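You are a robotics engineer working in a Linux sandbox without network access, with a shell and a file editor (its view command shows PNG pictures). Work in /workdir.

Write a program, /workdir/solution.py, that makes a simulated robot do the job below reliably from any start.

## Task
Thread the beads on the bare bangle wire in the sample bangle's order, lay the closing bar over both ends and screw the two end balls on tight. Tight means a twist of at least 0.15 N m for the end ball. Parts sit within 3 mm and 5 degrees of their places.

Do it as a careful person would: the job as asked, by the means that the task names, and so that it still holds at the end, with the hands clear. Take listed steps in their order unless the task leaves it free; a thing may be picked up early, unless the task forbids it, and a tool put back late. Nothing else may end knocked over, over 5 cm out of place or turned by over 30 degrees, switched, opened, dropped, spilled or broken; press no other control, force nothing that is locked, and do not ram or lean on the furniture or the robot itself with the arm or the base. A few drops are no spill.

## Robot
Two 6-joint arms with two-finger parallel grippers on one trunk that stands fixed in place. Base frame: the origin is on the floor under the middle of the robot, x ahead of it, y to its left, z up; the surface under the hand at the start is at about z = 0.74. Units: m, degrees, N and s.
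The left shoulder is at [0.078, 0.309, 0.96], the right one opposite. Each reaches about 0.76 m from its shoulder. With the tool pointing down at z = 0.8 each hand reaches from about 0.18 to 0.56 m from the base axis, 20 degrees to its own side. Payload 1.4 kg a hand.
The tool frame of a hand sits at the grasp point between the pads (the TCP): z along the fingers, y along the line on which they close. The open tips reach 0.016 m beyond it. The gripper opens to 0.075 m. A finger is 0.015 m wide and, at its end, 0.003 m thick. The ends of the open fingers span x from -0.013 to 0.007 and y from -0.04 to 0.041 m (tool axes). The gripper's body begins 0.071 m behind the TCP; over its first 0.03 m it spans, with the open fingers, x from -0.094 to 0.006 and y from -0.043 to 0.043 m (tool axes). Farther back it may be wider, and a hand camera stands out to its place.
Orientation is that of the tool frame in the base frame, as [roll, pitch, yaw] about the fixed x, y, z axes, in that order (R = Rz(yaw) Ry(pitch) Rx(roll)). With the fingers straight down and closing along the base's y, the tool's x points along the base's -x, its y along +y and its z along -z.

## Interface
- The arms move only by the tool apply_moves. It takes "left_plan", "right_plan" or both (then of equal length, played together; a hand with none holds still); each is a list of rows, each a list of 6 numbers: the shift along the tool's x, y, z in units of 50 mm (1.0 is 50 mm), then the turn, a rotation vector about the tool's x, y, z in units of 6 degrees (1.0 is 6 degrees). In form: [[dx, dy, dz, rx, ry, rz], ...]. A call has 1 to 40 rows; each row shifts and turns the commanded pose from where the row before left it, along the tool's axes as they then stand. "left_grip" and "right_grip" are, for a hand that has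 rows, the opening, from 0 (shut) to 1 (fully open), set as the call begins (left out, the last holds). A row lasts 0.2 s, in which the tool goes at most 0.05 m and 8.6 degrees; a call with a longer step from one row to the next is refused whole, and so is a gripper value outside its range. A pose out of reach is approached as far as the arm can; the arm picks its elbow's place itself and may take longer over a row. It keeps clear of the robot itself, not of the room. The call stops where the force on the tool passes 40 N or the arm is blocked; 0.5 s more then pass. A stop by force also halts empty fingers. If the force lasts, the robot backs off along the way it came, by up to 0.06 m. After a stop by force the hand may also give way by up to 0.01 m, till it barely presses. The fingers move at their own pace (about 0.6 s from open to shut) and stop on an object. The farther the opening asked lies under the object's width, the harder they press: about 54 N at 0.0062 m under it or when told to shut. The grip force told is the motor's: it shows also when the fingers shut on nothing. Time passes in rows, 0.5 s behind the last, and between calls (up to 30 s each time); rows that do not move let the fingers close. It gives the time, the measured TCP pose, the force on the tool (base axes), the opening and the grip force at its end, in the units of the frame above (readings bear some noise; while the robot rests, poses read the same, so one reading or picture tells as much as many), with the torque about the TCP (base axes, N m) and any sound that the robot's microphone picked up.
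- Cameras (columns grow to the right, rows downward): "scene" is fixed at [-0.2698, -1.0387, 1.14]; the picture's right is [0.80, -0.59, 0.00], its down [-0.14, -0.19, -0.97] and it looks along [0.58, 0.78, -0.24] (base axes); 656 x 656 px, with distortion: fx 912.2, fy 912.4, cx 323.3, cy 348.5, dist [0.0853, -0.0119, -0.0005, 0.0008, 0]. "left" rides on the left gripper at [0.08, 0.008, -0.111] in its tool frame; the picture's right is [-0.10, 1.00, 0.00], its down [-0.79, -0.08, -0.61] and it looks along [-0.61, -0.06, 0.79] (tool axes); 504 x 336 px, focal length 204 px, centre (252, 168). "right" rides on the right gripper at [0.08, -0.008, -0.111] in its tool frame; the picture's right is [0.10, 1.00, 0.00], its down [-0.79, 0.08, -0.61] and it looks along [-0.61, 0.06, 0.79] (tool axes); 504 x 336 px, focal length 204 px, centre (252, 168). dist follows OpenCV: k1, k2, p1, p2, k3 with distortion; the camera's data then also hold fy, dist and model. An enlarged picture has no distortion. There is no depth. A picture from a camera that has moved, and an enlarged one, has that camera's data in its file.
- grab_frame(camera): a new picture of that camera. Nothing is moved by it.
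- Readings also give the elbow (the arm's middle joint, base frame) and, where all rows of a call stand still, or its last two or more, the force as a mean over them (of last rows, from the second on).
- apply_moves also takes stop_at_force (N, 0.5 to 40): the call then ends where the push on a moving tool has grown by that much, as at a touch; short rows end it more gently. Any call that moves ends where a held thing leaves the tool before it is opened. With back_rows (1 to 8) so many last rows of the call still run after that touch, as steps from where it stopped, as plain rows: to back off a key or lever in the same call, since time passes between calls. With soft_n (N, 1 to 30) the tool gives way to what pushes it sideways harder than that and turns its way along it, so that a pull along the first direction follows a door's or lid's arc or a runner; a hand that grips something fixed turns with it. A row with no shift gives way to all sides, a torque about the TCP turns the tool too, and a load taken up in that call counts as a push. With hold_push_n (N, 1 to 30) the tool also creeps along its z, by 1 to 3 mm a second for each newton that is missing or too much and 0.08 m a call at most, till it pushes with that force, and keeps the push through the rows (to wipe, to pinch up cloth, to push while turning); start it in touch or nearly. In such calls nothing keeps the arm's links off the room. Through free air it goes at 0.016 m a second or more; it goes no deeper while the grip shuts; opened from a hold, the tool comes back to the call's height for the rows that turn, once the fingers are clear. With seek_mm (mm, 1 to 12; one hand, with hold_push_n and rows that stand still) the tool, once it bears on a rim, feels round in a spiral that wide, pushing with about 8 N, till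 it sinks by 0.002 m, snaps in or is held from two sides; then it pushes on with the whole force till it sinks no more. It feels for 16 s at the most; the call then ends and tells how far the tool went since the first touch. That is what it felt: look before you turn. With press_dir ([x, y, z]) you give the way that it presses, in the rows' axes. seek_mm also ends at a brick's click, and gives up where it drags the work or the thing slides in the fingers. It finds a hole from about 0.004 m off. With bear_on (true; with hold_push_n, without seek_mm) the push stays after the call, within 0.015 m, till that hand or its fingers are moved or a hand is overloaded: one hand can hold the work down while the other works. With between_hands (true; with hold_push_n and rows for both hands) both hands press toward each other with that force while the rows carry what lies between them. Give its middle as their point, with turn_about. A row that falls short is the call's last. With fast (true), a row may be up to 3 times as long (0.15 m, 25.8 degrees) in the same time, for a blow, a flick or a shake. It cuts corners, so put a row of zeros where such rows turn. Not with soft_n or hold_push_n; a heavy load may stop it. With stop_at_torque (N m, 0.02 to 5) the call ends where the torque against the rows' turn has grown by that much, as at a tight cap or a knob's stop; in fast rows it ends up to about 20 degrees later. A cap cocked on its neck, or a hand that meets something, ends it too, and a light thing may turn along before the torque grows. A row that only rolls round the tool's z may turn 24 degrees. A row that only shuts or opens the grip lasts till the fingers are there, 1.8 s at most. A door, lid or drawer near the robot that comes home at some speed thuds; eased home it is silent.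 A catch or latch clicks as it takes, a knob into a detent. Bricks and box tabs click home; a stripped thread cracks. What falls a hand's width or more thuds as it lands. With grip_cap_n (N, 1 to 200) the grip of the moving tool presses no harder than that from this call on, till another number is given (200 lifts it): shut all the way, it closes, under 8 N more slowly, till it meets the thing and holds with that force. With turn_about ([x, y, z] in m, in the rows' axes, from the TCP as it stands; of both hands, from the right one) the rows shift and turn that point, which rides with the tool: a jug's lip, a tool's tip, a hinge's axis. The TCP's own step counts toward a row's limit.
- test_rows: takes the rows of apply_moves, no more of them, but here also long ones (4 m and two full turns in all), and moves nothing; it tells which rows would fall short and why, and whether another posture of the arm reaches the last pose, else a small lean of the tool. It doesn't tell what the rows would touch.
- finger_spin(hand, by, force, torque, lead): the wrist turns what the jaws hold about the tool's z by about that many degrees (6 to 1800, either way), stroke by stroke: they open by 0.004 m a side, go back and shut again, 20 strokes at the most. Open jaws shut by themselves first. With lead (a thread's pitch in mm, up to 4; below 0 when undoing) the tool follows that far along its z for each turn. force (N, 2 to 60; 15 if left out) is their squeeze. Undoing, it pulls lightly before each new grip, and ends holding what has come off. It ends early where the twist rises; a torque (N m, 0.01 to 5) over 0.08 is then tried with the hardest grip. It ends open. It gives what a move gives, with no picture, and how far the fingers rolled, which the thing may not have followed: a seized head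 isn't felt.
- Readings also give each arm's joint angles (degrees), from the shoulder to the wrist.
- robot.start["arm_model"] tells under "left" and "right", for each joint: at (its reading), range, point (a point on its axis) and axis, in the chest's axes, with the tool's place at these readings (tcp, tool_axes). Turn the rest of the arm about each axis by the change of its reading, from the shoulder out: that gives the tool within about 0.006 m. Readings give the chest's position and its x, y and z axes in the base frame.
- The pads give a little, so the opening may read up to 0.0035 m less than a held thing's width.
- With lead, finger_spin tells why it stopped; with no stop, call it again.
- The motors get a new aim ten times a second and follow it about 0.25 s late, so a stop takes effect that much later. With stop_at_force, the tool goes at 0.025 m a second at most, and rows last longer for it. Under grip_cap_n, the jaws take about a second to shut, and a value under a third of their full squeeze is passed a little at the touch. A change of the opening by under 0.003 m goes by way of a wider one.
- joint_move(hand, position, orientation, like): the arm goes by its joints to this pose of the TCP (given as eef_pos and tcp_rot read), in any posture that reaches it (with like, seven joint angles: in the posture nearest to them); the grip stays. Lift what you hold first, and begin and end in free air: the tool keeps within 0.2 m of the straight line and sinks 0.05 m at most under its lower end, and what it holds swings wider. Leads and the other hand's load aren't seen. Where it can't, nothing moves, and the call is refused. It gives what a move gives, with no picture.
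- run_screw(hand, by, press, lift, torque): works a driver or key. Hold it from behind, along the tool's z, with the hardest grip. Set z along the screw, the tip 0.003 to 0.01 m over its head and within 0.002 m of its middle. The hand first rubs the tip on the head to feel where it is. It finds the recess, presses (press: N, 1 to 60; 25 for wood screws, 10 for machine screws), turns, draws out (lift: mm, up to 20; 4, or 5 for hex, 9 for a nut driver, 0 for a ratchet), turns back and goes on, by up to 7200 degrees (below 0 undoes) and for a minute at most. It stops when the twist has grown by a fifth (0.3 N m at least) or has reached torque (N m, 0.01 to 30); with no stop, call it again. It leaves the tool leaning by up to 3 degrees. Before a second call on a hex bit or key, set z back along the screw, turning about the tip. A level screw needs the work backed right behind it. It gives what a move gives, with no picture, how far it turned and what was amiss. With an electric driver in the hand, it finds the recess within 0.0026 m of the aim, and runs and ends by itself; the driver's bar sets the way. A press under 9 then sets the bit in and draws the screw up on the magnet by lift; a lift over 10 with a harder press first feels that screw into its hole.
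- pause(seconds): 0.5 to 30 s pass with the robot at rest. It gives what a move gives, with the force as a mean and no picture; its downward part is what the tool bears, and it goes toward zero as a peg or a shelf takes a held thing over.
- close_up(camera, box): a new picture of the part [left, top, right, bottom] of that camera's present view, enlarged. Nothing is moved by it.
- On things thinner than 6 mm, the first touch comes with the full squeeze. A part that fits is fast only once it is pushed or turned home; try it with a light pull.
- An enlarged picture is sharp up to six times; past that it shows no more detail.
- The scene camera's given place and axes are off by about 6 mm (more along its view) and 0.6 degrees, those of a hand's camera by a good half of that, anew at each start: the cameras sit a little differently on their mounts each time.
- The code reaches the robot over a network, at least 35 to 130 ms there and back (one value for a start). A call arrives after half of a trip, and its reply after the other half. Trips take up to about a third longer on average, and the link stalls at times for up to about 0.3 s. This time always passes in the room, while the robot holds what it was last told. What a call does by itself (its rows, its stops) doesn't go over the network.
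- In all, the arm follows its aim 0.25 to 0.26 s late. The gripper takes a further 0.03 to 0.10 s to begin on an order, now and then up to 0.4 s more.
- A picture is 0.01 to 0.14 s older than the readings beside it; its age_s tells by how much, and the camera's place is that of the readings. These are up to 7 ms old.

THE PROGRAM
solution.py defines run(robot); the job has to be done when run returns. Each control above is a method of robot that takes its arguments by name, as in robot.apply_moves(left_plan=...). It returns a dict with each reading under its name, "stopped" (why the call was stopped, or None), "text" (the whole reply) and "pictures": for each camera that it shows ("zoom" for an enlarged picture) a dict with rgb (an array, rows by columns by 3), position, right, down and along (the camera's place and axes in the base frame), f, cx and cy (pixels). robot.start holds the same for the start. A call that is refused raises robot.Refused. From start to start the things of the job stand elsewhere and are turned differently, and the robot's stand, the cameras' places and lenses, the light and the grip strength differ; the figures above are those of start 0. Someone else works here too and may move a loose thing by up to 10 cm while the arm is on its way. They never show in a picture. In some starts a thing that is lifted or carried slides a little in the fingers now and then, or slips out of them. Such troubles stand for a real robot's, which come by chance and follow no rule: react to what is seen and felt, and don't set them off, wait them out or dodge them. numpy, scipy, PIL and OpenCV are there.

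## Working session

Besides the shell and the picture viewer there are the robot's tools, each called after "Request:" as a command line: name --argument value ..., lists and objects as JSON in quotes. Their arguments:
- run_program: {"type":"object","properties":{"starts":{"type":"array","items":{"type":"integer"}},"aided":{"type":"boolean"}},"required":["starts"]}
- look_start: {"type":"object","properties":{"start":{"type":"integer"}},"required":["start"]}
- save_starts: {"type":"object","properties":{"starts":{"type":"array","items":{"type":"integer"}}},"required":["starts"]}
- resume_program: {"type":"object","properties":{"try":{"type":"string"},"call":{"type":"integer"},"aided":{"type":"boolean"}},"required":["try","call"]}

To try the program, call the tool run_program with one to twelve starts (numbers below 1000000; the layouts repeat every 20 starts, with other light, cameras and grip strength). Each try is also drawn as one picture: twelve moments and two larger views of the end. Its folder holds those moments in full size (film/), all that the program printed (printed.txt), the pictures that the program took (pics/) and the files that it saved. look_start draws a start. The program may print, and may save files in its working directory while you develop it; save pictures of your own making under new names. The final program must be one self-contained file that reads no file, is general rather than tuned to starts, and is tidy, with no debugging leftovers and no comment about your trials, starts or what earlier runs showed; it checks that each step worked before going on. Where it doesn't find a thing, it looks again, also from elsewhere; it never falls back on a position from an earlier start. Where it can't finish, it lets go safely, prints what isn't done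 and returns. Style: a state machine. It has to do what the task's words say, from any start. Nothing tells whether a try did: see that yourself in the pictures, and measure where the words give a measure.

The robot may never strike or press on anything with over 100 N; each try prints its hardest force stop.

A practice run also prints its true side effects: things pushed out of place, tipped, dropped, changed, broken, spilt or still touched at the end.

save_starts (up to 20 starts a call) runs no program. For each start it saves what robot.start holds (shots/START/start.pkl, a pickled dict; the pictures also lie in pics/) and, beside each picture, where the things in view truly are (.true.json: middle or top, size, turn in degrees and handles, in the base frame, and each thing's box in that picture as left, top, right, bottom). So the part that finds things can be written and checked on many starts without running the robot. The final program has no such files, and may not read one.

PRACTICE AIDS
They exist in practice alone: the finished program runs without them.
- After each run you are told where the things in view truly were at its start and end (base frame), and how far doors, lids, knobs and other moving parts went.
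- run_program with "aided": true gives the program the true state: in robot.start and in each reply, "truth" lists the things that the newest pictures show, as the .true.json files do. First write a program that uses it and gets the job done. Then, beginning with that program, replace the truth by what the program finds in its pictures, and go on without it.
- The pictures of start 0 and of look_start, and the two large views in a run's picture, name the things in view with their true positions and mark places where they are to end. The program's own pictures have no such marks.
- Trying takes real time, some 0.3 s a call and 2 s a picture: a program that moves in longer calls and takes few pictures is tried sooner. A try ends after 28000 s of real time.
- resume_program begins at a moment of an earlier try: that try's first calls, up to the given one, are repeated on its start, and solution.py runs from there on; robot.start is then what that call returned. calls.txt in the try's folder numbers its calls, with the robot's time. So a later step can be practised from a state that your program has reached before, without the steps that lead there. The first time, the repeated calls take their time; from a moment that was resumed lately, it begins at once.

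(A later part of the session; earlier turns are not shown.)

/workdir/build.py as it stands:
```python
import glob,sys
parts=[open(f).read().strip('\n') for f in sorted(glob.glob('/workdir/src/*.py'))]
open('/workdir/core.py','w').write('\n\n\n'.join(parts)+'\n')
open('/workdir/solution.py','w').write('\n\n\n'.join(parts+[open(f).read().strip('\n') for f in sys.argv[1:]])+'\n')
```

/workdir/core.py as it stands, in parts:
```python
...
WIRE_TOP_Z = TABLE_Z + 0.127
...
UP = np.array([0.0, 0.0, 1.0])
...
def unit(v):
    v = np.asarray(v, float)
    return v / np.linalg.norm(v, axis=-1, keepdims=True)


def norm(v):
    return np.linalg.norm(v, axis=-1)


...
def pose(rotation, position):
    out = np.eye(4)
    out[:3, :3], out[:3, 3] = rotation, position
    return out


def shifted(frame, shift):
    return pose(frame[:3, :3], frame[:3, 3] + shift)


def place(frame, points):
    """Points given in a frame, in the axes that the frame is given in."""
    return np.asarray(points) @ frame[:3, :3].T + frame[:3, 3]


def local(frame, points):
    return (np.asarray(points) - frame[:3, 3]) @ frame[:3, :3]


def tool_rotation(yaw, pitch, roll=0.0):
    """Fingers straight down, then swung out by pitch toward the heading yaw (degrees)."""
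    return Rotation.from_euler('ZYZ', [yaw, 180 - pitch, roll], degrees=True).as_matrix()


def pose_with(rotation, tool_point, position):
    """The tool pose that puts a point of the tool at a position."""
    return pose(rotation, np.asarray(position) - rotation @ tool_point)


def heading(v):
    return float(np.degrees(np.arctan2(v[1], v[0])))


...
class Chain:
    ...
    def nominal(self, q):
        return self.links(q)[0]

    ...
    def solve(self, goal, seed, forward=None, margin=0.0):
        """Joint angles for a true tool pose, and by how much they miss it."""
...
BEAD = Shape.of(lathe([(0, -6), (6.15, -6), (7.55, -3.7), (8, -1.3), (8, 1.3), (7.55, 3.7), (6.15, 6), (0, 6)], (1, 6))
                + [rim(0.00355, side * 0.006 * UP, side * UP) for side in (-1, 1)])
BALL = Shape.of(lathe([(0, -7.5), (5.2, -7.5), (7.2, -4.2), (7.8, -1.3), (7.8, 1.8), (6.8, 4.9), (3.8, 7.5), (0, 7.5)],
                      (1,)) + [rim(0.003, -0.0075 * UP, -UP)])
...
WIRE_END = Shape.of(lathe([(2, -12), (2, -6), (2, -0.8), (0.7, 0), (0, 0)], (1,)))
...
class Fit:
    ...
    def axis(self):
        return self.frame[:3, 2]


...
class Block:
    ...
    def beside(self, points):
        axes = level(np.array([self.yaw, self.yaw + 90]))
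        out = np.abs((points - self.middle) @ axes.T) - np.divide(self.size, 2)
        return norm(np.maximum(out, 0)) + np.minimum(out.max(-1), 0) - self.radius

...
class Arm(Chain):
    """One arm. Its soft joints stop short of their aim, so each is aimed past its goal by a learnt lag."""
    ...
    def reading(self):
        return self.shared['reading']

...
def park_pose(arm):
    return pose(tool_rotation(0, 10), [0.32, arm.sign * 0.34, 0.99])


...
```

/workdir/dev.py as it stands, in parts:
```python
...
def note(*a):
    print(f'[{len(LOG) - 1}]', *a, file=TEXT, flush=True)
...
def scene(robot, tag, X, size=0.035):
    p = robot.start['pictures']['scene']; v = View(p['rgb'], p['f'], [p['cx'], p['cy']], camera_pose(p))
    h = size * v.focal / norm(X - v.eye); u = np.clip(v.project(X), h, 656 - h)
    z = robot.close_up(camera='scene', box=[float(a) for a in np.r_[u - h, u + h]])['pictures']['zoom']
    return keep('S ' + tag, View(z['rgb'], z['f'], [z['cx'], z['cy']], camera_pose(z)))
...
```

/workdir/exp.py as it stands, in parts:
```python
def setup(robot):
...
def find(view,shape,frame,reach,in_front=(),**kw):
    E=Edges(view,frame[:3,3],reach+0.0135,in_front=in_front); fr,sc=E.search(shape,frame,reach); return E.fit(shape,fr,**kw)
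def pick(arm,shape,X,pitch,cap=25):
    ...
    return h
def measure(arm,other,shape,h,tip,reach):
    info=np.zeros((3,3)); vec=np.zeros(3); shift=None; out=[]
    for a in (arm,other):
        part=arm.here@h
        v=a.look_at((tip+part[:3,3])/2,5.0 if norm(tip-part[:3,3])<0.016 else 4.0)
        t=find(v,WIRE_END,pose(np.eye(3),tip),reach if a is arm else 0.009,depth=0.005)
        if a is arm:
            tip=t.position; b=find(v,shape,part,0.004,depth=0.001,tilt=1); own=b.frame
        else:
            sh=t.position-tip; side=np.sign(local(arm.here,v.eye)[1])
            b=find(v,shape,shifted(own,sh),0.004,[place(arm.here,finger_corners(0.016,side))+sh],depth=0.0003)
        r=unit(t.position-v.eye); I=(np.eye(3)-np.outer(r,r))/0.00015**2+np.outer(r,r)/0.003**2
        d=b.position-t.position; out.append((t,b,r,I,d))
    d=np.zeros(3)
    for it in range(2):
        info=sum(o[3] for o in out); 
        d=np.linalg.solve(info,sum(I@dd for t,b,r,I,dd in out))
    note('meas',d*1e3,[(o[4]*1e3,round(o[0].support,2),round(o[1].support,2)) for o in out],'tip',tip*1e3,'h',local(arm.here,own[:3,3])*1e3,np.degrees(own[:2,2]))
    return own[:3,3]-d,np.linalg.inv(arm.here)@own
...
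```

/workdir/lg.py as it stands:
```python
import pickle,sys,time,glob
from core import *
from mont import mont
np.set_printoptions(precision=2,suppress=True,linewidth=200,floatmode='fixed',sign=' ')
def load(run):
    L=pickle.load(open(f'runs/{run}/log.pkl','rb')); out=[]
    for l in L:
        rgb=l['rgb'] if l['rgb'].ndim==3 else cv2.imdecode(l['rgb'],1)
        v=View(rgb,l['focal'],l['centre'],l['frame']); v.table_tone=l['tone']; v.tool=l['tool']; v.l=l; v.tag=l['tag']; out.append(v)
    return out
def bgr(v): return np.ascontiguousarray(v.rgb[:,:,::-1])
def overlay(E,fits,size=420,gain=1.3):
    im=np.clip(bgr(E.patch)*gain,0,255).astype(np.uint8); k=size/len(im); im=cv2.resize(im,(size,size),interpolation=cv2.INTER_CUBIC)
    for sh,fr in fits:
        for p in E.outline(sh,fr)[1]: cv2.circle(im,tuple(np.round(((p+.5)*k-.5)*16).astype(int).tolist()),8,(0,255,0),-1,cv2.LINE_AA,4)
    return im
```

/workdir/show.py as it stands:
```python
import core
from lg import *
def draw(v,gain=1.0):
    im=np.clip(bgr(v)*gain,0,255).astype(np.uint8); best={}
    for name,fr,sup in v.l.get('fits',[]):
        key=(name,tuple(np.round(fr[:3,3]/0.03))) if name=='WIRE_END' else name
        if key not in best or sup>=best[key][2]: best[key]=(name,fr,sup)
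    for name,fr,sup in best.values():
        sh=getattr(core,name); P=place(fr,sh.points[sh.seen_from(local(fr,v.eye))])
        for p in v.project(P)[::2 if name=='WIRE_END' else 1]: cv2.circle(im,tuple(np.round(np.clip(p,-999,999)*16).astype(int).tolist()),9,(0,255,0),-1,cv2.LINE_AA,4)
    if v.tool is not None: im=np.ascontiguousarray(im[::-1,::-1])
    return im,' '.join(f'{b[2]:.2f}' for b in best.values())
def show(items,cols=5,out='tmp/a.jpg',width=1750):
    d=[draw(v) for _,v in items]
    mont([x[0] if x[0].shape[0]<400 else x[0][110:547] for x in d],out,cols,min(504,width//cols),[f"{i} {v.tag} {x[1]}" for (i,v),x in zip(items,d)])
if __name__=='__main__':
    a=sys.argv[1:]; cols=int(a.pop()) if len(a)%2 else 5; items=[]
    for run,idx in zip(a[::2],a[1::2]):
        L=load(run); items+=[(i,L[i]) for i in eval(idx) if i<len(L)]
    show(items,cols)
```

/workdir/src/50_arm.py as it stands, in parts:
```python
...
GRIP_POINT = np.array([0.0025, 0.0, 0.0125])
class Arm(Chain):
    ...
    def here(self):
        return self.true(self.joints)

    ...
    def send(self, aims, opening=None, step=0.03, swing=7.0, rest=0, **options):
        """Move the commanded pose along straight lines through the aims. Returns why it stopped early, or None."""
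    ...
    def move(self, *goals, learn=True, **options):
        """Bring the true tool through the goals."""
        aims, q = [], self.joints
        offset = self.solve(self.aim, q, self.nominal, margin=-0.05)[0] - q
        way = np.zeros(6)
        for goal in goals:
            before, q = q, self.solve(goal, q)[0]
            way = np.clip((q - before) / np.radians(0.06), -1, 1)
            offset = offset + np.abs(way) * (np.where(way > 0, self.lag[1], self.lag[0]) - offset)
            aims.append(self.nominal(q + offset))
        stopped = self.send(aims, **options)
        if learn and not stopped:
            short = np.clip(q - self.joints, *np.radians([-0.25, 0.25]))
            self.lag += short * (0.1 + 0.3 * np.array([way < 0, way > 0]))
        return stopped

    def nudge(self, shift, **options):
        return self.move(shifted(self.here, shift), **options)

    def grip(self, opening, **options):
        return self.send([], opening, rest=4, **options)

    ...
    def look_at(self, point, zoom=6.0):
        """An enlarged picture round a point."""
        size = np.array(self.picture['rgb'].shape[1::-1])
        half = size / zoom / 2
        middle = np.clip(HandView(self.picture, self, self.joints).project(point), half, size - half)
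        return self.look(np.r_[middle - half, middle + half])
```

```bash
cd /workdir && sed 's/array//g' runs/008_start1/trace.txt | head -42 | cut -c1-230; sed 's/array//g' runs/008_start6/trace.txt | head -14 | cut -c1-230; python3 show.py 008_start1 "[24,27,28,29,36,37,40,41,42,46]" 008_start6 "[24,27,28,29,36,37,40,41,42,46]" 008_start0 "[24,27,28,29,36,37,40,41,42,46]"
```

```text
[23] ===== left ('red', ([ 0.50,  0.08,  0.75]))
[24] pick [ 504.66   82.32  752.20] [ 26.95   0.10  45.29] [ 0.92  0.46] 0.87 [-1.2, 0.4, 0.9]
[25] pick [ 504.38   82.84  753.19] [ 11.47   0.44  24.28] [ 0.85  0.33] 0.78 [0.4, -0.3, 0.6]
[26] pick [ 502.82   82.96  753.52] [  7.12   0.14  15.45] [ 0.96  0.16] 0.71 [1.9, -0.7, 2.4]
[27] pick [ 503.30   83.35  753.65] [  1.26   0.57  11.97] [ 0.61  0.10] 0.73 [-0.3, -0.1, 1.3]
[27] shut None 0.0149 21.8 [  1.78   1.19  11.73]
[29] meas [  1.02   2.84  19.59] [(([-0.29,  3.98, 20.61]), 0.92, 0.73), (([  0.51,   2.50,  19.61]), 0.73, 0.26)] tip [494.64 -12.08 869.09] h [  1.05   0.03  12.16] [ 0.16 -0.83]
[31] meas [  0.16   3.28  19.98] [(([-0.00,  3.32, 19.81]), 0.86, 0.72), (([  0.24,   3.26,  20.19]), 0.85, 0.0)] tip [495.37 -12.07 868.28] h [  1.19   0.06  11.96] [-0.03 -0.80]
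[33] meas [ 3.80 -0.03 10.05] [(([  3.09,   0.71,  10.81]), 0.84, 0.78), (([ 3.39, -0.26,  9.87]), 0.86, 0.54)] tip [494.02 -11.11 869.04] h [  1.17   0.01  11.99] [ 0.12 -0.63]
[35] meas [-1.70  2.30  7.73] [(([ 0.33,  0.51,  6.43]), 0.62, 0.73), (([-0.94,  2.84,  7.68]), 0.57, 0.42)] tip [494.52 -11.00 870.37] h [ 0.87 -0.05 12.43] [ 0.31 -0.49]
[37] meas [ 0.67  0.79  7.09] [(([ 0.63,  1.67,  9.13]), 0.65, 0.73), (([-0.37,  0.50,  5.61]), 0.69, 0.24)] tip [494.56 -11.19 866.11] h [ 0.91 -0.02 12.38] [ 0.59 -1.10]
[37] in -0.004 [ 0.69 -0.97  2.05] [3.7, -1.9, 0.7] [0.04, 0.05, 0.03] 0.0149 None 
[39] in -0.013 [ 0.69 -1.93 -6.65] [0.7, -0.8, 1.6] [0.03, 0.01, -0.01] 0.0149 None 
[42] ===== right ('orange', ([ 0.45, -0.28,  0.75]))
[43] pick [ 452.50 -276.10  753.68] [ 10.52  27.30  68.04] [ 1.29 -0.06] 0.74 [-2.4, -0.2, 4.0]
[44] pick [ 451.81 -276.21  754.53] [  1.27  26.99  48.70] [ 1.36 -0.20] 0.78 [0.6, 1.3, 1.1]
[45] pick [ 452.10 -275.66  754.46] [-4.47 26.96 41.13] [ 1.24 -0.99] 0.59 [1.0, 0.4, 3.1]
[46] pick [ 452.38 -275.55  754.50] [-7.61 26.83 36.86] [ 1.12 -0.99] 0.51 [0.1, -0.2, 1.4]
[46] shut None 0.0 42.1 [-8.10 26.71 36.53]
[48] meas [-16.55 -27.00  25.64] [(([-18.92, -28.36,  24.14]), 0.81, 0.02), (([-15.51, -26.56,  28.02]), 0.77, 0.11)] tip [494.21 -85.56 868.35] h [-5.17 26.04 38.17] [ 1.21 -0.43]
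[50] meas [-18.12 -31.05  21.74] [(([-16.67, -29.13,  19.92]), 0.9, 0.0), (([-17.62, -31.11,  22.22]), 0.73, 0.01)] tip [494.98 -83.72 867.86] h [-2.35 25.51 39.81] [ 1.14 -0.25]
[52] meas [-11.72 -24.61  17.10] [(([-12.54, -24.62,  15.38]), 0.9, 0.01), (([-10.79, -24.41,  18.73]), 0.58, 0.0)] tip [495.32 -83.05 867.24] h [  1.49  29.15  41.30] [ 0.31 -0.26]
[54] meas [-12.61 -23.58  10.20] [(([-11.59, -23.18,  11.33]), 0.89, 0.04), (([-13.34, -23.77,   8.88]), 0.66, 0.0)] tip [494.58 -84.18 867.58] h [  4.38  29.49  42.41] [ 0.36 -0.19]
[56] meas [ -6.74 -18.74  11.05] [(([ -9.29, -20.94,  11.02]), 0.82, 0.02), (([ -6.17, -18.34,  12.56]), 0.65, 0.0)] tip [494.41 -84.33 868.04] h [  8.24  31.30  43.73] [-0.10 -0.51]
[56] in -0.004 [ -6.45 -17.90  10.34] [2.1, 0.3, 1.3] [0.09, 0.0, -0.04] 0.0 None 
[58] in -0.013 [ -6.95 -18.67   3.23] [0.2, -0.8, 0.8] [0.01, 0.03, -0.03] 0.0 None 
[61] ===== left ('purple', ([ 0.44,  0.31,  0.75]))
[62] pick [ 442.57  306.78  744.95] [ 27.46   1.36  44.16] [ 0.47 -0.40] 0.88 [-0.3, 0.0, 1.8]
[63] pick [ 441.83  307.94  746.07] [ 12.54   1.23  22.94] [ 0.81 -0.30] 0.82 [0.5, -0.2, 0.8]
[64] pick [ 441.61  308.15  746.19] [  5.96   1.11  15.98] [ 0.67 -0.37] 0.79 [0.3, -0.3, 0.4]
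[65] pick [ 440.63  308.18  746.19] [  2.29   1.03  11.57] [ 0.67 -0.36] 0.83 [-1.5, -0.9, 2.6]
[65] shut None 0.0149 20.6 [  2.30   0.83  11.72]
[67] meas [  3.11   9.79  21.87] [(([  2.83,   9.99,  21.95]), 0.83, 0.72), (([  3.08,   9.73,  21.98]), 0.89, 0.94)] tip [494.24 -12.77 869.03] h [  2.02   0.02  11.76] [ 0.54 -1.45]
[69] meas [  3.48  11.75  22.08] [(([  3.36,  11.72,  21.83]), 0.93, 0.7), (([  3.59,  11.73,  22.33]), 0.78, 0.87)] tip [495.47 -11.97 868.89] h [ 1.90 -0.05 11.93] [ 0.57 -1.59]
[71] meas [  3.40   4.14  14.78] [(([  3.45,   4.03,  14.58]), 0.89, 0.73), (([  3.50,   4.17,  14.90]), 0.91, 0.88)] tip [494.20 -11.82 868.79] h [  2.29   0.06  11.35] [-0.14 -0.75]
[73] meas [  3.85   2.83  13.05] [(([  4.26,   2.43,  12.70]), 0.85, 0.72), (([  4.04,   2.94,  13.08]), 0.81, 0.89)] tip [493.64 -11.71 869.00] h [  2.32   0.08  11.29] [-0.34 -0.59]
[75] meas [  3.74   2.15  10.87] [(([  3.67,   2.13,  10.72]), 0.85, 0.62), (([  3.82,   2.16,  11.03]), 0.81, 0.94)] tip [494.15 -11.71 868.84] h [  2.39   0.10  11.20] [-0.38 -0.50]
[75] in -0.004 [ 0.34  0.53  3.62] [4.6, 0.2, 1.5] [-0.25, 0.22, -0.07] 0.0149 None 
[77] in -0.013 [-0.62  0.26 -1.73] [0.7, 2.2, 1.4] [-0.02, 0.18, 0.02] 0.0149 None 
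[80] ===== right ('teal', ([ 0.53, -0.19,  0.75]))
[81] pick [ 530.57 -192.65  751.79] [  0.44  33.83  71.93] [ 1.16 -0.15] 0.75 [0.6, -0.2, 1.3]
[82] pick [ 528.69 -192.07  752.88] [-5.56 32.61 48.43] [ 1.48  0.10] 0.75 [-1.1, 0.0, 1.6]
[23] ===== left ('pink', ([ 0.51,  0.11,  0.75]))
[24] pick [ 503.72  114.90  753.71] [ 27.58   2.69  42.02] [ 0.91  0.10] 0.9 [-2.1, 1.1, 1.4]
[25] pick [ 504.52  115.76  753.19] [ 12.72   1.04  25.53] [ 1.04 -0.08] 0.86 [-4.0, 0.7, 3.9]
[26] pick [ 504.29  116.06  753.14] [ 6.38 -1.04 16.51] [ 0.74  0.08] 0.83 [0.4, -0.5, 1.2]
[27] pick [ 503.74  114.39  753.42] [ 0.59 -0.72 12.72] [ 0.53  0.07] 0.81 [-1.7, -1.0, 0.7]
[27] shut None 0.0147 22.4 [ 2.46 -0.09 11.84]
[29] meas [-2.48 -2.36 20.54] [(([-2.95, -2.01, 20.77]), 0.64, 0.81), (([-2.62, -2.49, 20.66]), 0.76, 0.46)] tip [544.05 -15.47 868.85] h [ 0.77 -0.01 13.00] [ 0.52  0.10]
[31] meas [-2.51 -2.36 16.69] [(([-1.94, -2.75, 16.53]), 0.71, 0.79), (([-2.39, -2.22, 16.47]), 0.69, 0.54)] tip [545.20 -11.98 868.87] h [  0.84   0.02  12.89] [ 0.30  0.15]
[33] meas [-0.17 -0.64 11.50] [(([-1.63,  0.70, 12.64]), 0.7, 0.78), (([-0.81, -1.04, 11.47]), 0.78, 0.18)] tip [546.96 -13.56 868.08] h [  0.91   0.03  12.80] [ 0.50  0.38]
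[35] meas [-0.64  0.14  9.95] [(([-0.67,  0.27, 10.23]), 0.77, 0.74), (([-0.78,  0.10,  9.77]), 0.8, 0.62)] tip [545.63 -12.99 868.33] h [  0.89   0.04  12.85] [ 0.67  0.11]
[37] meas [12.87 -9.41  0.89] [(([ 14.38, -10.83,  -0.32]), 0.5, 0.78), (([13.46, -8.99,  1.11]), 0.21, 0.45)] tip [531.36  -1.72 876.07] h [  0.85   0.03  12.93] [ 0.60 -0.08]
[37] in -0.004 [-0.30 -0.44  0.37] [2.1, -1.9, 0.1] [0.03, -0.01, 0.03] 0.0147 None 
[39] in -0.013 [-0.44  0.70 -7.46] [-2.2, 1.9, 0.3] [0.01, 0.0, 0.05] 0.0147 None 
[42] ===== right ('orange', ([ 0.49, -0.29,  0.75]))
```

View /workdir/tmp/a.jpg

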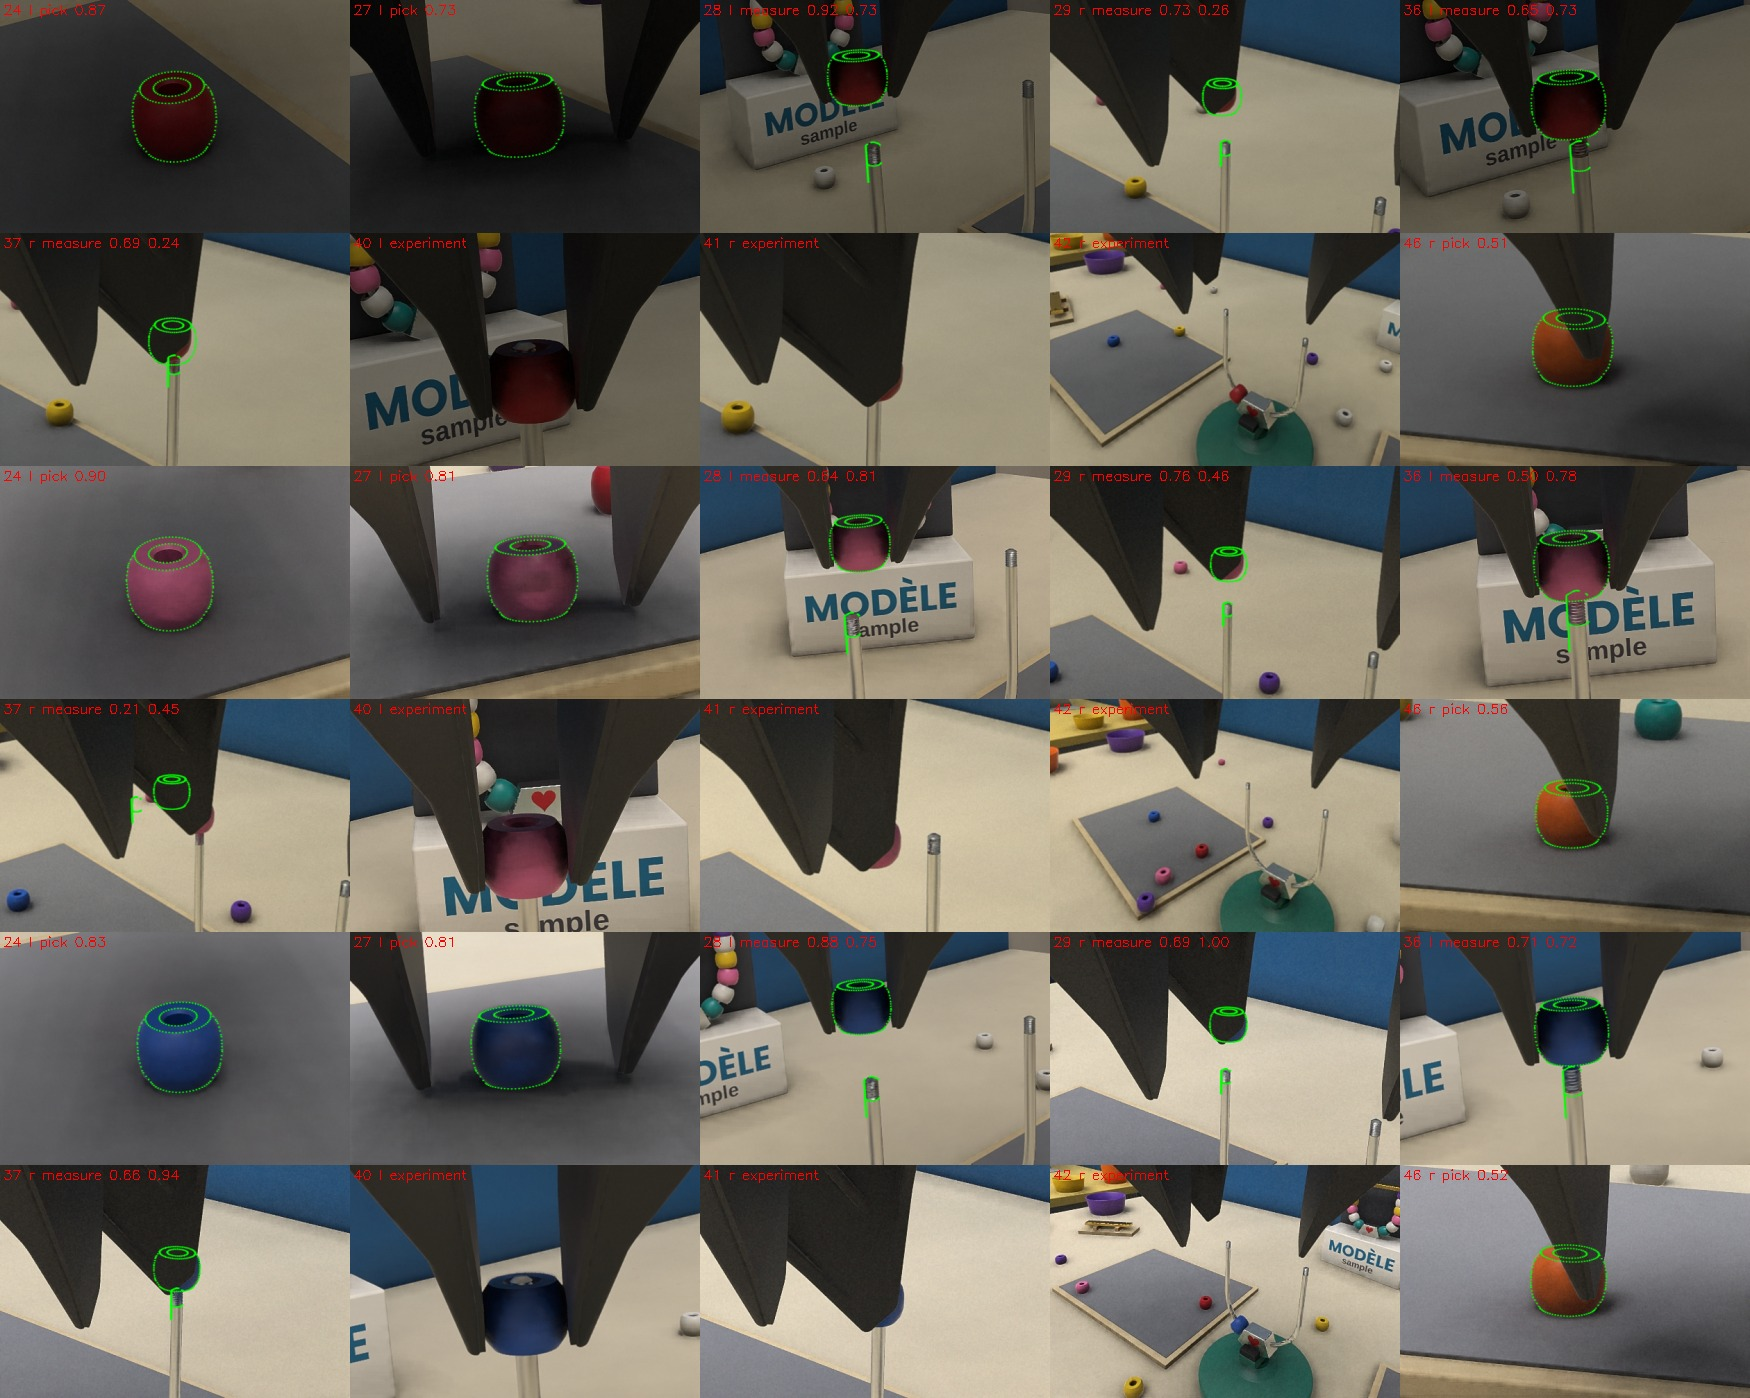

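```bash
cd /workdir && python3 - <<'EOF'
p='src/50_arm.py'; s=open(p).read()
old=s[s.index("        stopped = self.send(aims, **options)"):s.index("    def nudge")]
new='''        stopped = self.send(aims, **options)
        if learn and not stopped:
            short = q - self.joints
            usual = np.clip(short, *np.radians([-0.3, 0.3]))
            if np.abs(short).max() > np.radians(0.6):
                self.aim = self.nominal(self.joints + offset)
            else:
                self.lag += usual * (0.1 + 0.3 * np.array([way < 0, way > 0]))
        return stopped

'''
s=s.replace(old,new); open(p,'w').write(s)
s=open('exp.py').read()
s=s[:s.index('def measure')]+'''
def measure(arm,shape,h,tips,k,reach):
    part=arm.here@h; fits=[]
    for i in (k,1-k):
        tip=tips[i]+(fits[0].position-tips[k] if fits else 0)
        v=arm.look_at(tip if fits else (tip+part[:3,3])/2,6.0 if fits else 5.0 if norm(tip-part[:3,3])<0.02 else 4.0)
        fits.append(find(v,WIRE_END,pose(np.eye(3),tip),reach,depth=0.004))
    b=find(fits[0].view,shape,part,0.004,depth=0.001,tilt=1)
    if k: fits=fits[::-1]
    eye=v.eye; rays=[unit(f.position-eye) for f in fits]; u=unit(tips[1]-tips[0]); W=np.eye(3)+15*np.outer(u,u)
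    r=np.linalg.lstsq(W@np.transpose([-rays[0],rays[1]]),W@u*0.072,rcond=None)[0]
    tips=eye+r[:,None]*np.array(rays)
    note('meas',(b.position-tips[k])*1e3,'range',r*1e3-[norm(f.position-eye)*1e3 for f in fits],np.array([f.support for f in fits+[b]]),'tip',tips[k]*1e3,(tips[1]-tips[0])*1e3,'h',local(arm.here,b.position)*1e3,np.degrees(b.axis[:2]))
    return tips[k]+np.outer(np.arange(2)-k,u*0.072),np.linalg.inv(arm.here)@b.frame
def over(arm,shape,h,tips,k,pitch,half,yaw=0):
    R=tool_rotation(yaw,pitch)
    arm.move(pose_with(R,h[:3,3],tips[k]+[0,0,0.06]),pose_with(R,h[:3,3],tips[k]+[0,0,half+0.018]),rest=1)
    for gap in (0.010,0.006,0.004,None):
        tips,h=measure(arm,shape,h,tips,k,0.011 if gap==0.010 else 0.003)
        if gap: arm.move(pose_with(R,h[:3,3],tips[k]+[0,0,half+gap]),step=0.006,rest=1)
    return R,h,tips[k]
def state(arm,h,tip,tag):
    r=arm.reading; extra=[l for l in r['text'].split('\\n') if not l.startswith(('clock','left_','right_','chest','left joints','right joints'))]
    note(tag,(place(arm.here,h[:3,3])-tip)*1e3,round(heading(-arm.here[:3,0]),1),r[arm.side+'_force'],r[arm.side+'_moment'],arm.width,r['stopped'],extra)
def experiment(robot):
    arms,P,stand,boards=setup(robot); L,Rr=arms
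    def choose(arm,ball):
        def good(k,X):
            d=norm((X-arm.foot)[:2])
            return ((k=='ball')==ball and 0.27<d<0.6 and stand.beside(X)>0.04 and (X[0]<0.45 or X[1]*arm.sign>stand.middle[1]*arm.sign+0.12) and all(abs(b.beside(X))>0.018 for b in boards)
                and all(norm(X-Y)>0.035 for _,Y in P if Y is not X) and any(norm(X-t['centre'])<0.015 and t['tilt']==0 and 'bar' not in t['name'] for t in robot.start['truth']))
        c=[i for i,(k,X) in enumerate(P) if good(k,X)]
        return P.pop(c[0]) if c else None
    tips=np.r_[stand.middle[:2],WIRE_TOP_Z]+np.outer([1,-1],[0,0.036,0])
    for arm,ball in ((L,0),(Rr,0),(Rr,1),(L,1)):
        c=choose(arm,ball)
        if not c: continue
        note('=====',arm.side,c)
        shape,half=(BALL,0.0075) if ball else (BEAD,0.006)
        h=pick(arm,shape,c[1],40)
        R,h,tip=over(arm,shape,h,tips,int(arm is Rr),40,half)
        for gap in ((0.001,-0.002,-0.005) if ball else (-0.004,-0.013)):
            arm.move(pose_with(R,h[:3,3],tip+[0,0,half+gap]),step=0.003,rest=1,learn=False); state(arm,h,tip,f'in {gap}')
            arm.look_at(tip)
        if ball:
            radial=heading(tip-arm.foot); a0=0; X=place(arm.here,h[:3,3]); scene(robot,'on',X,0.03)
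            for stroke in range(10):
                arm.move(*[pose_with(tool_rotation(a,40),h[:3,3],X-0.003*UP) for a in np.linspace(a0,radial-55,2+int(abs(a0-radial+55)/7))[1:]],learn=False,swing=8,rest=2); state(arm,h,tip,'turned')
                arm.look_at(tip)
                arm.grip(0.028); X=place(arm.here,h[:3,3]) if stroke==0 else X
                f=find(arm.look_at(X),BALL,pose(np.eye(3),X),0.007,tilt=3,depth=0.004); note('   ball',(f.position-tip)*1e3,np.degrees(f.axis[:2]),f.support)
                a0=radial+55
                arm.move(*[pose_with(tool_rotation(a,40),GRIP_POINT,X) for a in np.linspace(radial-55,a0,16)],swing=8,rest=1); state(arm,pose(np.eye(3),GRIP_POINT),tip,'back')
                f=find(arm.look_at(X),BALL,pose(np.eye(3),X),0.005,tilt=3,depth=0.004); note('   ball',(f.position-tip)*1e3,np.degrees(f.axis[:2]),f.support)
                if f.support<0.35: break
                X=f.position; h=np.linalg.inv(arm.here)@f.frame; arm.grip(0.0); state(arm,h,tip,'shut')
            return
        arm.grip(0.028); arm.move(shifted(arm.here,[0,0,0.06]),park_pose(arm))
'''
open('exp.py','w').write(s)
EOF
python3 build.py dev.py exp.py
```

```text
(no output)
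```

Request:
run_program --starts '[0,6]' --aided true

```text
start 0: the program ran to its end; ended at 129 s after 131 calls; force stops 0; side effects: none; picture: runs/009_start0/film.png
truly, at the start (base frame, m): teal bead middle [0.436, -0.423, 0.746], turned 170.0 degrees; white bead middle [0.319, -0.256, 0.746], turned -151.0 degrees; pink bead middle [0.463, 0.197, 0.753], turned -137.0 degrees; yellow bead middle [0.604, -0.072, 0.746], turned -130.0 degrees; white bead middle [0.708, -0.31, 0.746], turned 76.0 degrees; purple bead middle [0.375, 0.134, 0.746], turned 119.0 degrees; teal bead middle [0.554, -0.345, 0.753], turned 118.0 degrees; white bead middle [0.403, -0.029, 0.746], turned 104.0 degrees; pink bead middle [0.337, 0.032, 0.746], turned -112.0 degrees; yellow bead middle [0.42, 0.022, 0.746], turned 65.0 degrees; white bead middle [0.619, -0.274, 0.746], turned -125.0 degrees; purple bead middle [0.485, 0.316, 0.746], turned 163.0 degrees; closing bar middle [0.607, 0.388, 0.758], turned -56.0 degrees; end ball middle [0.397, -0.084, 0.747], turned -155.0 degrees; end ball middle [0.35, -0.089, 0.747], turned -29.0 degrees; orange bead middle [0.454, -0.277, 0.753], turned -90.0 degrees
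truly, at the end (base frame, m): teal bead middle [0.436, -0.423, 0.746], turned 170.0 degrees; white bead middle [0.319, -0.256, 0.746], turned -151.0 degrees; pink bead middle [0.498, -0.03, 0.789], turned -139.0 degrees; yellow bead middle [0.604, -0.072, 0.746], turned -130.0 degrees; white bead middle [0.708, -0.31, 0.746], turned 76.0 degrees; purple bead middle [0.375, 0.134, 0.746], turned 119.0 degrees; teal bead middle [0.554, -0.345, 0.753], turned 118.0 degrees; white bead middle [0.403, -0.029, 0.746], turned 104.0 degrees; pink bead middle [0.337, 0.032, 0.746], turned -112.0 degrees; yellow bead middle [0.42, 0.022, 0.746], turned 65.0 degrees; white bead middle [0.619, -0.274, 0.746], turned -125.0 degrees; purple bead middle [0.485, 0.316, 0.746], turned 163.0 degrees; closing bar middle [0.607, 0.388, 0.758], turned -56.0 degrees; end ball middle [0.482, -0.193, 0.755], turned 150.0 degrees; end ball middle [0.35, -0.089, 0.747], turned -29.0 degrees; orange bead middle [0.498, -0.07, 0.789], turned -89.0 degrees

start 6: the program ran to its end; ended at 136 s after 131 calls; force stops 0; side effects: none; picture: runs/009_start6/film.png
truly, at the start (base frame, m): teal bead middle [0.59, -0.29, 0.753], turned -131.0 degrees; white bead middle [0.373, -0.279, 0.746], turned -29.0 degrees; pink bead middle [0.803, 0.261, 0.746], turned 65.0 degrees; yellow bead middle [0.585, -0.199, 0.753], turned 49.0 degrees; white bead middle [0.59, -0.127, 0.748], turned 178.0 degrees; purple bead middle [0.477, 0.047, 0.753], turned 121.0 degrees; teal bead middle [0.414, -0.057, 0.746], turned -17.0 degrees; white bead middle [0.46, 0.299, 0.746], turned 106.0 degrees; pink bead middle [0.507, 0.116, 0.753], turned 76.0 degrees; yellow bead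 middle [0.345, -0.068, 0.746], turned 163.0 degrees; white bead middle [0.372, -0.325, 0.746], turned -175.0 degrees; purple bead middle [0.668, 0.042, 0.746], turned -87.0 degrees; closing bar middle [0.464, 0.391, 0.758], turned -102.0 degrees; end ball middle [0.378, 0.1, 0.747], turned -122.0 degrees; end ball middle [0.385, -0.147, 0.747], turned 4.0 degrees; red bead middle [0.488, -0.175, 0.753], turned -89.0 degrees
truly, at the end (base frame, m): teal bead middle [0.548, -0.07, 0.789], turned -146.0 degrees; white bead middle [0.373, -0.279, 0.746], turned -29.0 degrees; pink bead middle [0.803, 0.261, 0.746], turned 65.0 degrees; yellow bead middle [0.585, -0.199, 0.753], turned 49.0 degrees; purple bead middle [0.477, 0.047, 0.753], turned 121.0 degrees; teal bead middle [0.414, -0.057, 0.746], turned -17.0 degrees; white bead middle [0.46, 0.299, 0.746], turned 106.0 degrees; pink bead middle [0.548, -0.03, 0.789], turned 122.0 degrees; yellow bead middle [0.345, -0.068, 0.746], turned 163.0 degrees; white bead middle [0.372, -0.325, 0.746], turned -175.0 degrees; purple bead middle [0.668, 0.042, 0.746], turned -87.0 degrees; closing bar middle [0.464, 0.391, 0.758], turned -102.0 degrees; end ball middle [0.378, 0.1, 0.747], turned -122.0 degrees; end ball middle [0.426, -0.127, 0.747], turned 17.0 degrees; bare bangle wire middle [0.548, -0.05, 0.821], turned -90.0 degrees; bangle vice middle [0.548, -0.05, 0.76], turned -90.0 degrees
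```

```bash
cd /workdir && for s in 0 6; do sed 's/array//g' runs/009_start$s/trace.txt | grep -v 'pick\|shut None' | cut -c1-200 | tail -21; done; python3 show.py 009_start0 "[55,62,64,65,66,67,68,69]" 009_start6 "[55,62,64,65,66,67,68,69]" 4
```

```text
[35] in -0.004 [-0.41  0.45  1.24] -0.2 [-1.6, 2.1, -0.6] [-0.01, -0.01, 0.03] 0.0149 None []
[36] in -0.013 [-0.52  0.56 -6.54] -0.2 [-1.2, 0.8, 0.2] [0.06, 0.04, 0.06] 0.0149 None []
[37] ===== right ('orange', ([ 0.45, -0.28,  0.75]))
[43] meas [  1.07   0.71  22.80] range [-1.90 -5.48] [ 0.93  0.70  0.71] tip [487.87 -84.02 868.75] [  0.04 -72.00   0.10] h [  1.38   0.02  12.43] [ 0.13 -0.17]
[45] meas [  0.13   0.25  16.67] range [-2.26 -2.61] [ 0.94  0.68  0.68] tip [487.60 -84.05 868.97] [  0.03 -72.00   0.07] h [ 1.47 -0.01 12.33] [ 0.23 -0.05]
[47] meas [-0.72 -0.63 11.47] range [-2.51 -4.06] [ 0.94  0.70  0.64] tip [487.93 -84.78 869.01] [ -0.06 -72.00  -0.15] h [  1.64   0.01  12.13] [ 0.88  0.10]
[49] meas [-1.10 -0.03  9.37] range [-1.68 -0.32] [ 0.92  0.65  0.64] tip [488.15 -84.59 868.91] [  0.00 -72.00   0.00] h [ 1.68 -0.02 12.08] [ 0.87  0.17]
[49] in -0.004 [ 0.88 -0.51  3.95] -0.0 [-0.1, 0.0, 1.1] [-0.04, 0.04, -0.06] 0.0149 None []
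[50] in -0.013 [ 0.81  0.59 -5.59] -0.0 [0.2, 0.1, 2.6] [-0.04, 0.07, 0.04] 0.0149 None []
[51] ===== right ('ball', ([ 0.39, -0.08,  0.75]))
[57] meas [-0.88  2.35 24.08] range [-2.14 -4.63] [ 0.94  0.85  0.63] tip [488.55 -85.49 869.19] [ -0.19 -72.00  -0.42] h [ 2.07 -0.21 12.34] [ 0.78 -0.16]
[59] meas [-1.69  0.54 17.25] range [-1.91 -3.42] [ 0.92  0.73  0.62] tip [488.98 -85.82 868.86] [  0.02 -72.00   0.04] h [ 2.53 -0.30 11.74] [ 1.30 -0.18]
[61] meas [-0.10 -0.09 14.12] range [-2.89 -2.80] [ 0.93  0.69  0.61] tip [488.88 -85.91 868.82] [ -0.01 -72.00  -0.01] h [ 2.54 -0.32 11.68] [ 1.29 -0.28]
[63] meas [-1.89 -0.76 10.94] range [-2.56 -3.15] [ 0.93  0.66  0.50] tip [488.58 -85.83 868.65] [  0.01 -72.00   0.03] h [ 3.38 -0.45 10.18] [ 0.52 -1.13]
[63] in 0.001 [  2.32   2.36  11.65] -0.6 [-2.0, -0.9, -0.4] [-0.01, 0.0, -0.02] 0.0147 None []
[64] in -0.002 [ 1.90  1.84  8.18] -0.3 [0.6, 0.3, 1.5] [0.02, 0.04, 0.02] 0.0147 None []
[65] in -0.005 [ 2.62  1.77  7.34] -0.5 [0.6, 0.1, 2.2] [-0.01, 0.04, 0.0] 0.0147 None []
[67] turned [ 4.26  2.89  7.43] -29.0 [-2.0, -3.1, -0.4] [0.0, -0.01, 0.01] 0.0147 None []
[69]    ball [ 3.81 -4.20  4.20] [ 6.94  2.18] 0.27450980392156865
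[69] back [  7.23   3.81  10.21] 81.6 [-1.6, 0.5, 0.0] [-0.04, 0.06, -0.05] 0.0287 None []
[70]    ball [ 6.56  3.41  7.33] [ 0.21  3.32] 0.2647058823529412
[35] in -0.004 [ 0.35 -0.12  0.69] -0.2 [-0.2, 1.3, -0.8] [0.02, -0.04, -0.03] 0.0147 None []
[36] in -0.013 [ 1.18  1.61 -9.48] 0.3 [1.1, -1.3, 2.7] [0.04, -0.01, 0.0] 0.0147 None []
[37] ===== right ('teal', ([ 0.58, -0.29,  0.75]))
[43] meas [-7.64 -3.87 26.45] range [-3.90 -4.48] [ 0.95  0.85  0.75] tip [541.82 -88.81 866.29] [ -0.10 -72.00  -0.20] h [  0.99   0.11  13.06] [ 0.34  0.03]
[45] meas [-0.14  0.08 15.53] range [-3.38 -5.32] [ 0.93  0.89  0.76] tip [541.36 -88.55 866.38] [ -0.08 -72.00  -0.18] h [  1.21   0.10  12.71] [ 0.59  0.10]
[47] meas [  1.58   0.28  14.05] range [-3.72 -5.22] [ 0.94  0.88  0.76] tip [541.42 -88.47 866.54] [ -0.07 -72.00  -0.17] h [  1.33   0.09  12.52] [ 0.11 -0.05]
[49] meas [ 0.44 -0.28 10.57] range [-4.38 -3.86] [ 0.93  0.93  0.78] tip [541.22 -88.34 866.04] [ -0.09 -72.00  -0.24] h [  1.32   0.08  12.54] [ 0.26 -0.07]
[49] in -0.004 [ 0.82 -0.20  2.58] -0.2 [-1.6, 0.3, 0.7] [0.0, 0.02, 0.05] 0.015 None []
[50] in -0.013 [ 0.63  0.65 -6.52] -0.1 [-0.5, -1.6, 1.5] [-0.02, 0.03, 0.11] 0.015 None []
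[51] ===== right ('ball', ([ 0.38, -0.15,  0.75]))
[57] meas [-3.65 -7.84 27.60] range [-3.72 -5.39] [ 0.94  0.89  0.19] tip [541.41 -88.00 866.04] [ -0.06 -72.00  -0.13] h [-0.53 -3.04 11.39] [-0.16 -0.41]
[59] meas [  0.72   0.99  19.70] range [-4.27 -6.23] [ 0.92  0.93  0.19] tip [541.43 -88.00 866.36] [ -0.06 -72.00  -0.15] h [-3.88 -1.05  9.12] [ 0.01 -0.08]
[61] meas [  0.97   3.85  16.18] range [-3.12 -5.17] [ 0.93  0.89  0.13] tip [542.47 -90.44 866.40] [ -0.07 -72.00  -0.20] h [-7.41  1.25  6.83] [-0.15 -0.30]
[63] meas [  1.28   0.16  11.45] range [-3.27 -0.90] [ 0.93  0.48  0.22] tip [542.11 -90.72 866.18] [ -0.28 -72.00  -0.89] h [-8.68  1.33  6.87] [-0.34 -0.70]
[63] in 0.001 [  0.88   2.03  10.56] 0.0 [-4.0, -1.2, 0.6] [0.07, -0.05, 0.05] 0.0 None []
[64] in -0.002 [  1.37   0.62  10.37] -0.2 [0.6, 0.6, 3.0] [0.03, 0.04, 0.04] 0.0 None []
[65] in -0.005 [  1.17   1.10  10.21] -0.2 [-0.3, -0.4, 4.0] [0.0, 0.09, 0.03] 0.0 None []
[67] turned [  1.34   0.56  10.14] -31.6 [-6.3, -5.3, 0.2] [-0.05, 0.01, -0.03] 0.0 None []
[69]    ball [ 4.00  5.85  4.99] [-3.85 -0.13] 0.3235294117647059
[69] back [  0.30   1.80  10.49] 78.4 [-3.6, -0.3, -1.3] [0.0, -0.01, -0.08] 0.028 None []
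[70]    ball [  1.08   3.63  12.59] [ 1.18  2.57] 0.20588235294117646
```

View /workdir/tmp/a.jpg

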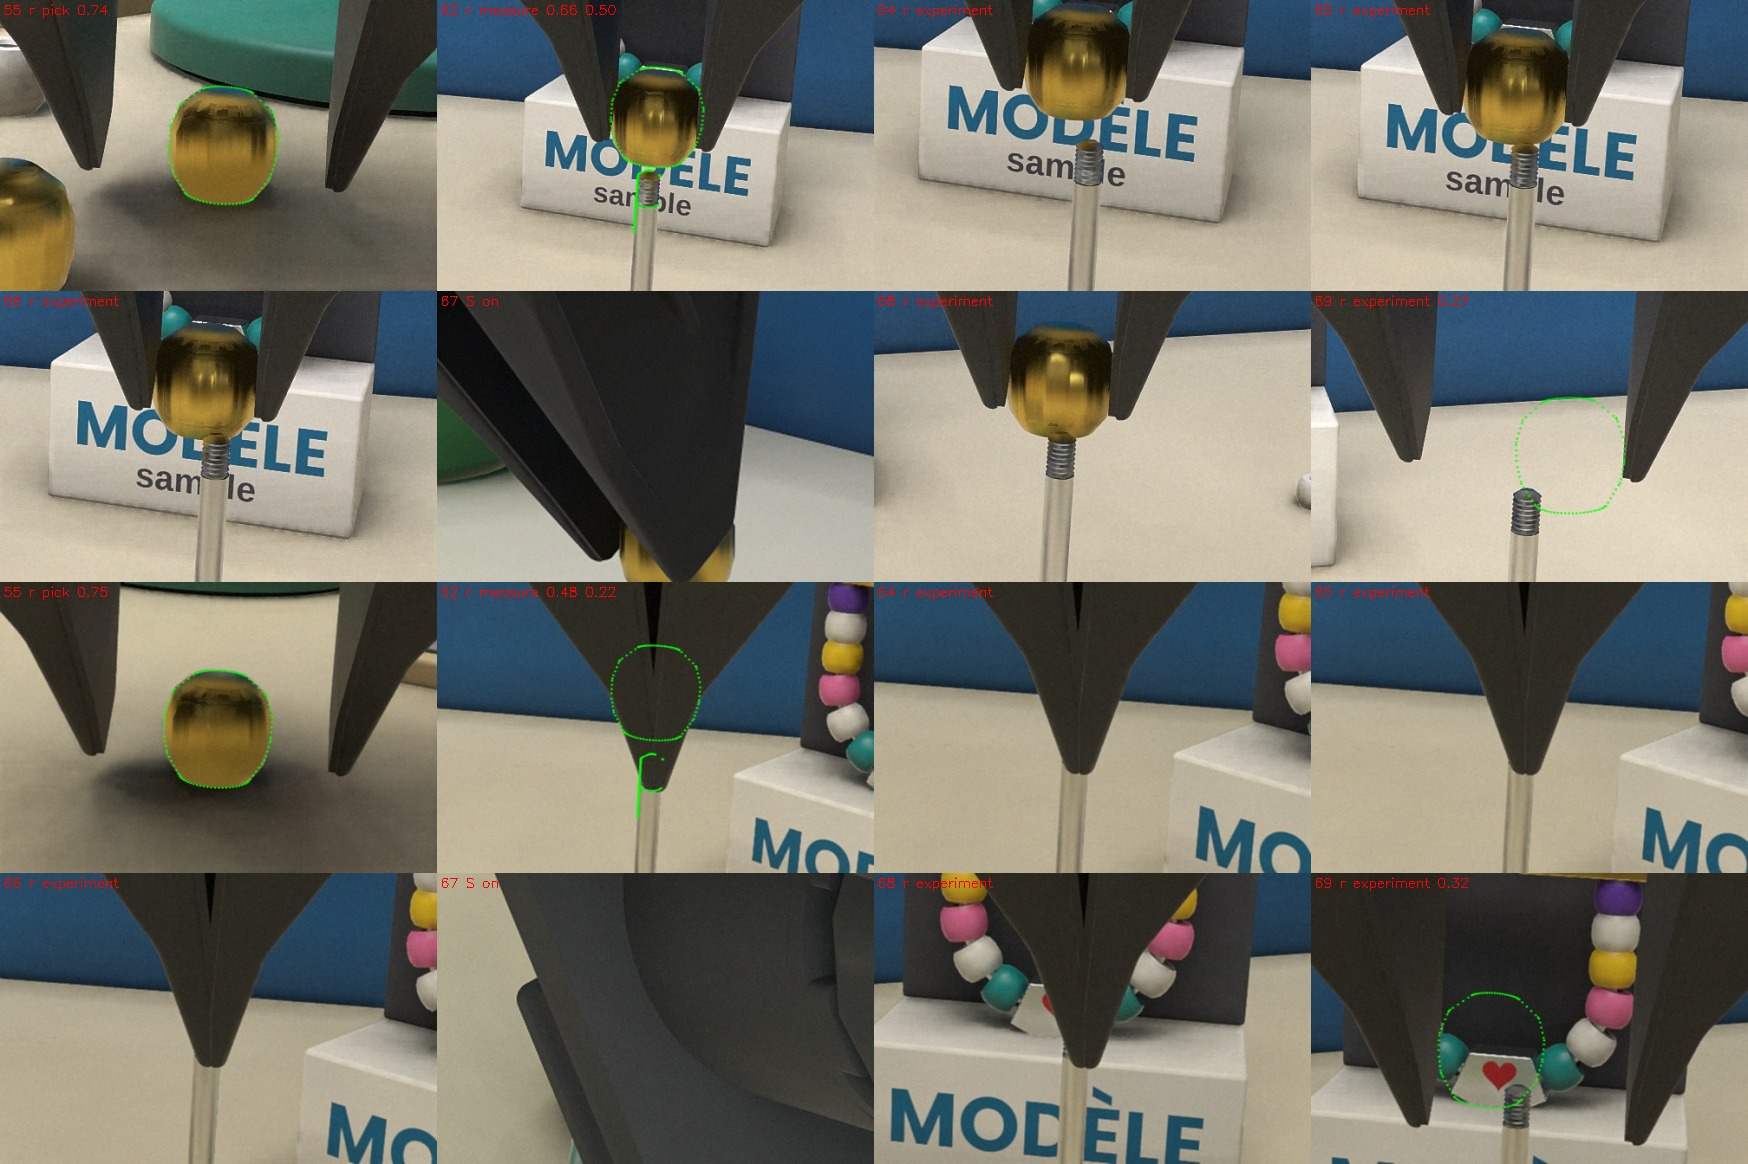

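```bash
cd /workdir && grep -A6 "'ball'" runs/009_start6/trace.txt | cut -c1-160; sed -n 103,112p runs/009_start6/calls.txt | cut -c1-260; cp exp.py exp_screw.py; cat > exp.py <<'EOF'
def experiment(robot):
    shared = {'reading': robot.start}
    rng=np.random.default_rng(0); out=[]
    for side in ('left','right'):
        arm=Arm(robot,side,shared)
        G=pose(tool_rotation(0,40),[0.48,arm.sign*0.1,0.93]); arm.move(G)
        band=np.radians([0.15,0.45,0.5,0.45,0.3,0.3])
        for mode in 'ABCDE':
            E=[];X=[]
            for i in range(14):
                q=arm.solve(shifted(G,rng.uniform(-.003,.003,3)*(3 if mode=='A' else 1)),arm.joints)[0]
                w={'A':[0],'B':np.linspace(2.5,0,16)*(-1)**np.arange(16),'C':np.repeat(np.r_[np.linspace(1.6,0.5,10)*(-1)**np.arange(10),0],2),'D':[3,3,2,1,0.5,0],'E':np.linspace(3,0,30)*(-1)**np.arange(30)}[mode]
                q0=arm.joints
                arm.send([arm.nominal(q+k*band) for k in w],rest=1)
                out.append((side,mode,q0,q,arm.joints,arm.reading[side+'_force'],arm.reading[side+'_moment']))
                E.append(np.degrees(arm.joints-q)); X.append((arm.nominal(arm.joints)-arm.nominal(q))[:3,3]*1e3)
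            note(side,mode,np.mean(E,0),np.std(E,0),np.mean(X,0),np.std(X,0))
        arm.move(park_pose(arm))
    pickle.dump(out,open('fric.pkl','wb'))
EOF
python3 build.py dev.py exp.py
```

```text
[51] ===== right ('ball', array([ 0.38, -0.15,  0.75]))
[52] pick [ 374.63 -151.74  749.93] [30.89 -1.50 38.63] [ 2.90  2.28] 0.75 [2.2, -1.5, 2.7]
[53] pick [ 374.73 -153.40  750.14] [13.99 -1.30 24.42] [ 1.97  0.95] 0.75 [0.0, 0.0, 0.8]
[54] pick [ 374.23 -153.49  749.99] [  5.23   0.09  16.37] [ 1.94  0.37] 0.8 [-0.1, 0.3, 1.1]
[55] pick [ 374.25 -153.80  749.79] [  1.90   0.16  12.38] [ 1.76  0.75] 0.75 [0.3, 1.2, 2.2]
[55] shut None 0.0 28.5 [ 1.23 -0.15 11.88]
[57] meas [-3.65 -7.84 27.60] range [-3.72 -5.39] [ 0.94  0.89  0.19] tip [541.41 -88.00 866.04] [ -0.06 -72.00  -0.13] h [-0.53 -3.04 11.39] [-0.16 -0.41]
103 111.1 s apply_moves
104 111.1 s close_up
105 114.0 s apply_moves
106 116.0 s apply_moves
107 118.4 s apply_moves
108 118.5 s close_up
109 118.7 s close_up
110 120.3 s apply_moves
111 120.4 s close_up
112 120.6 s close_up
```

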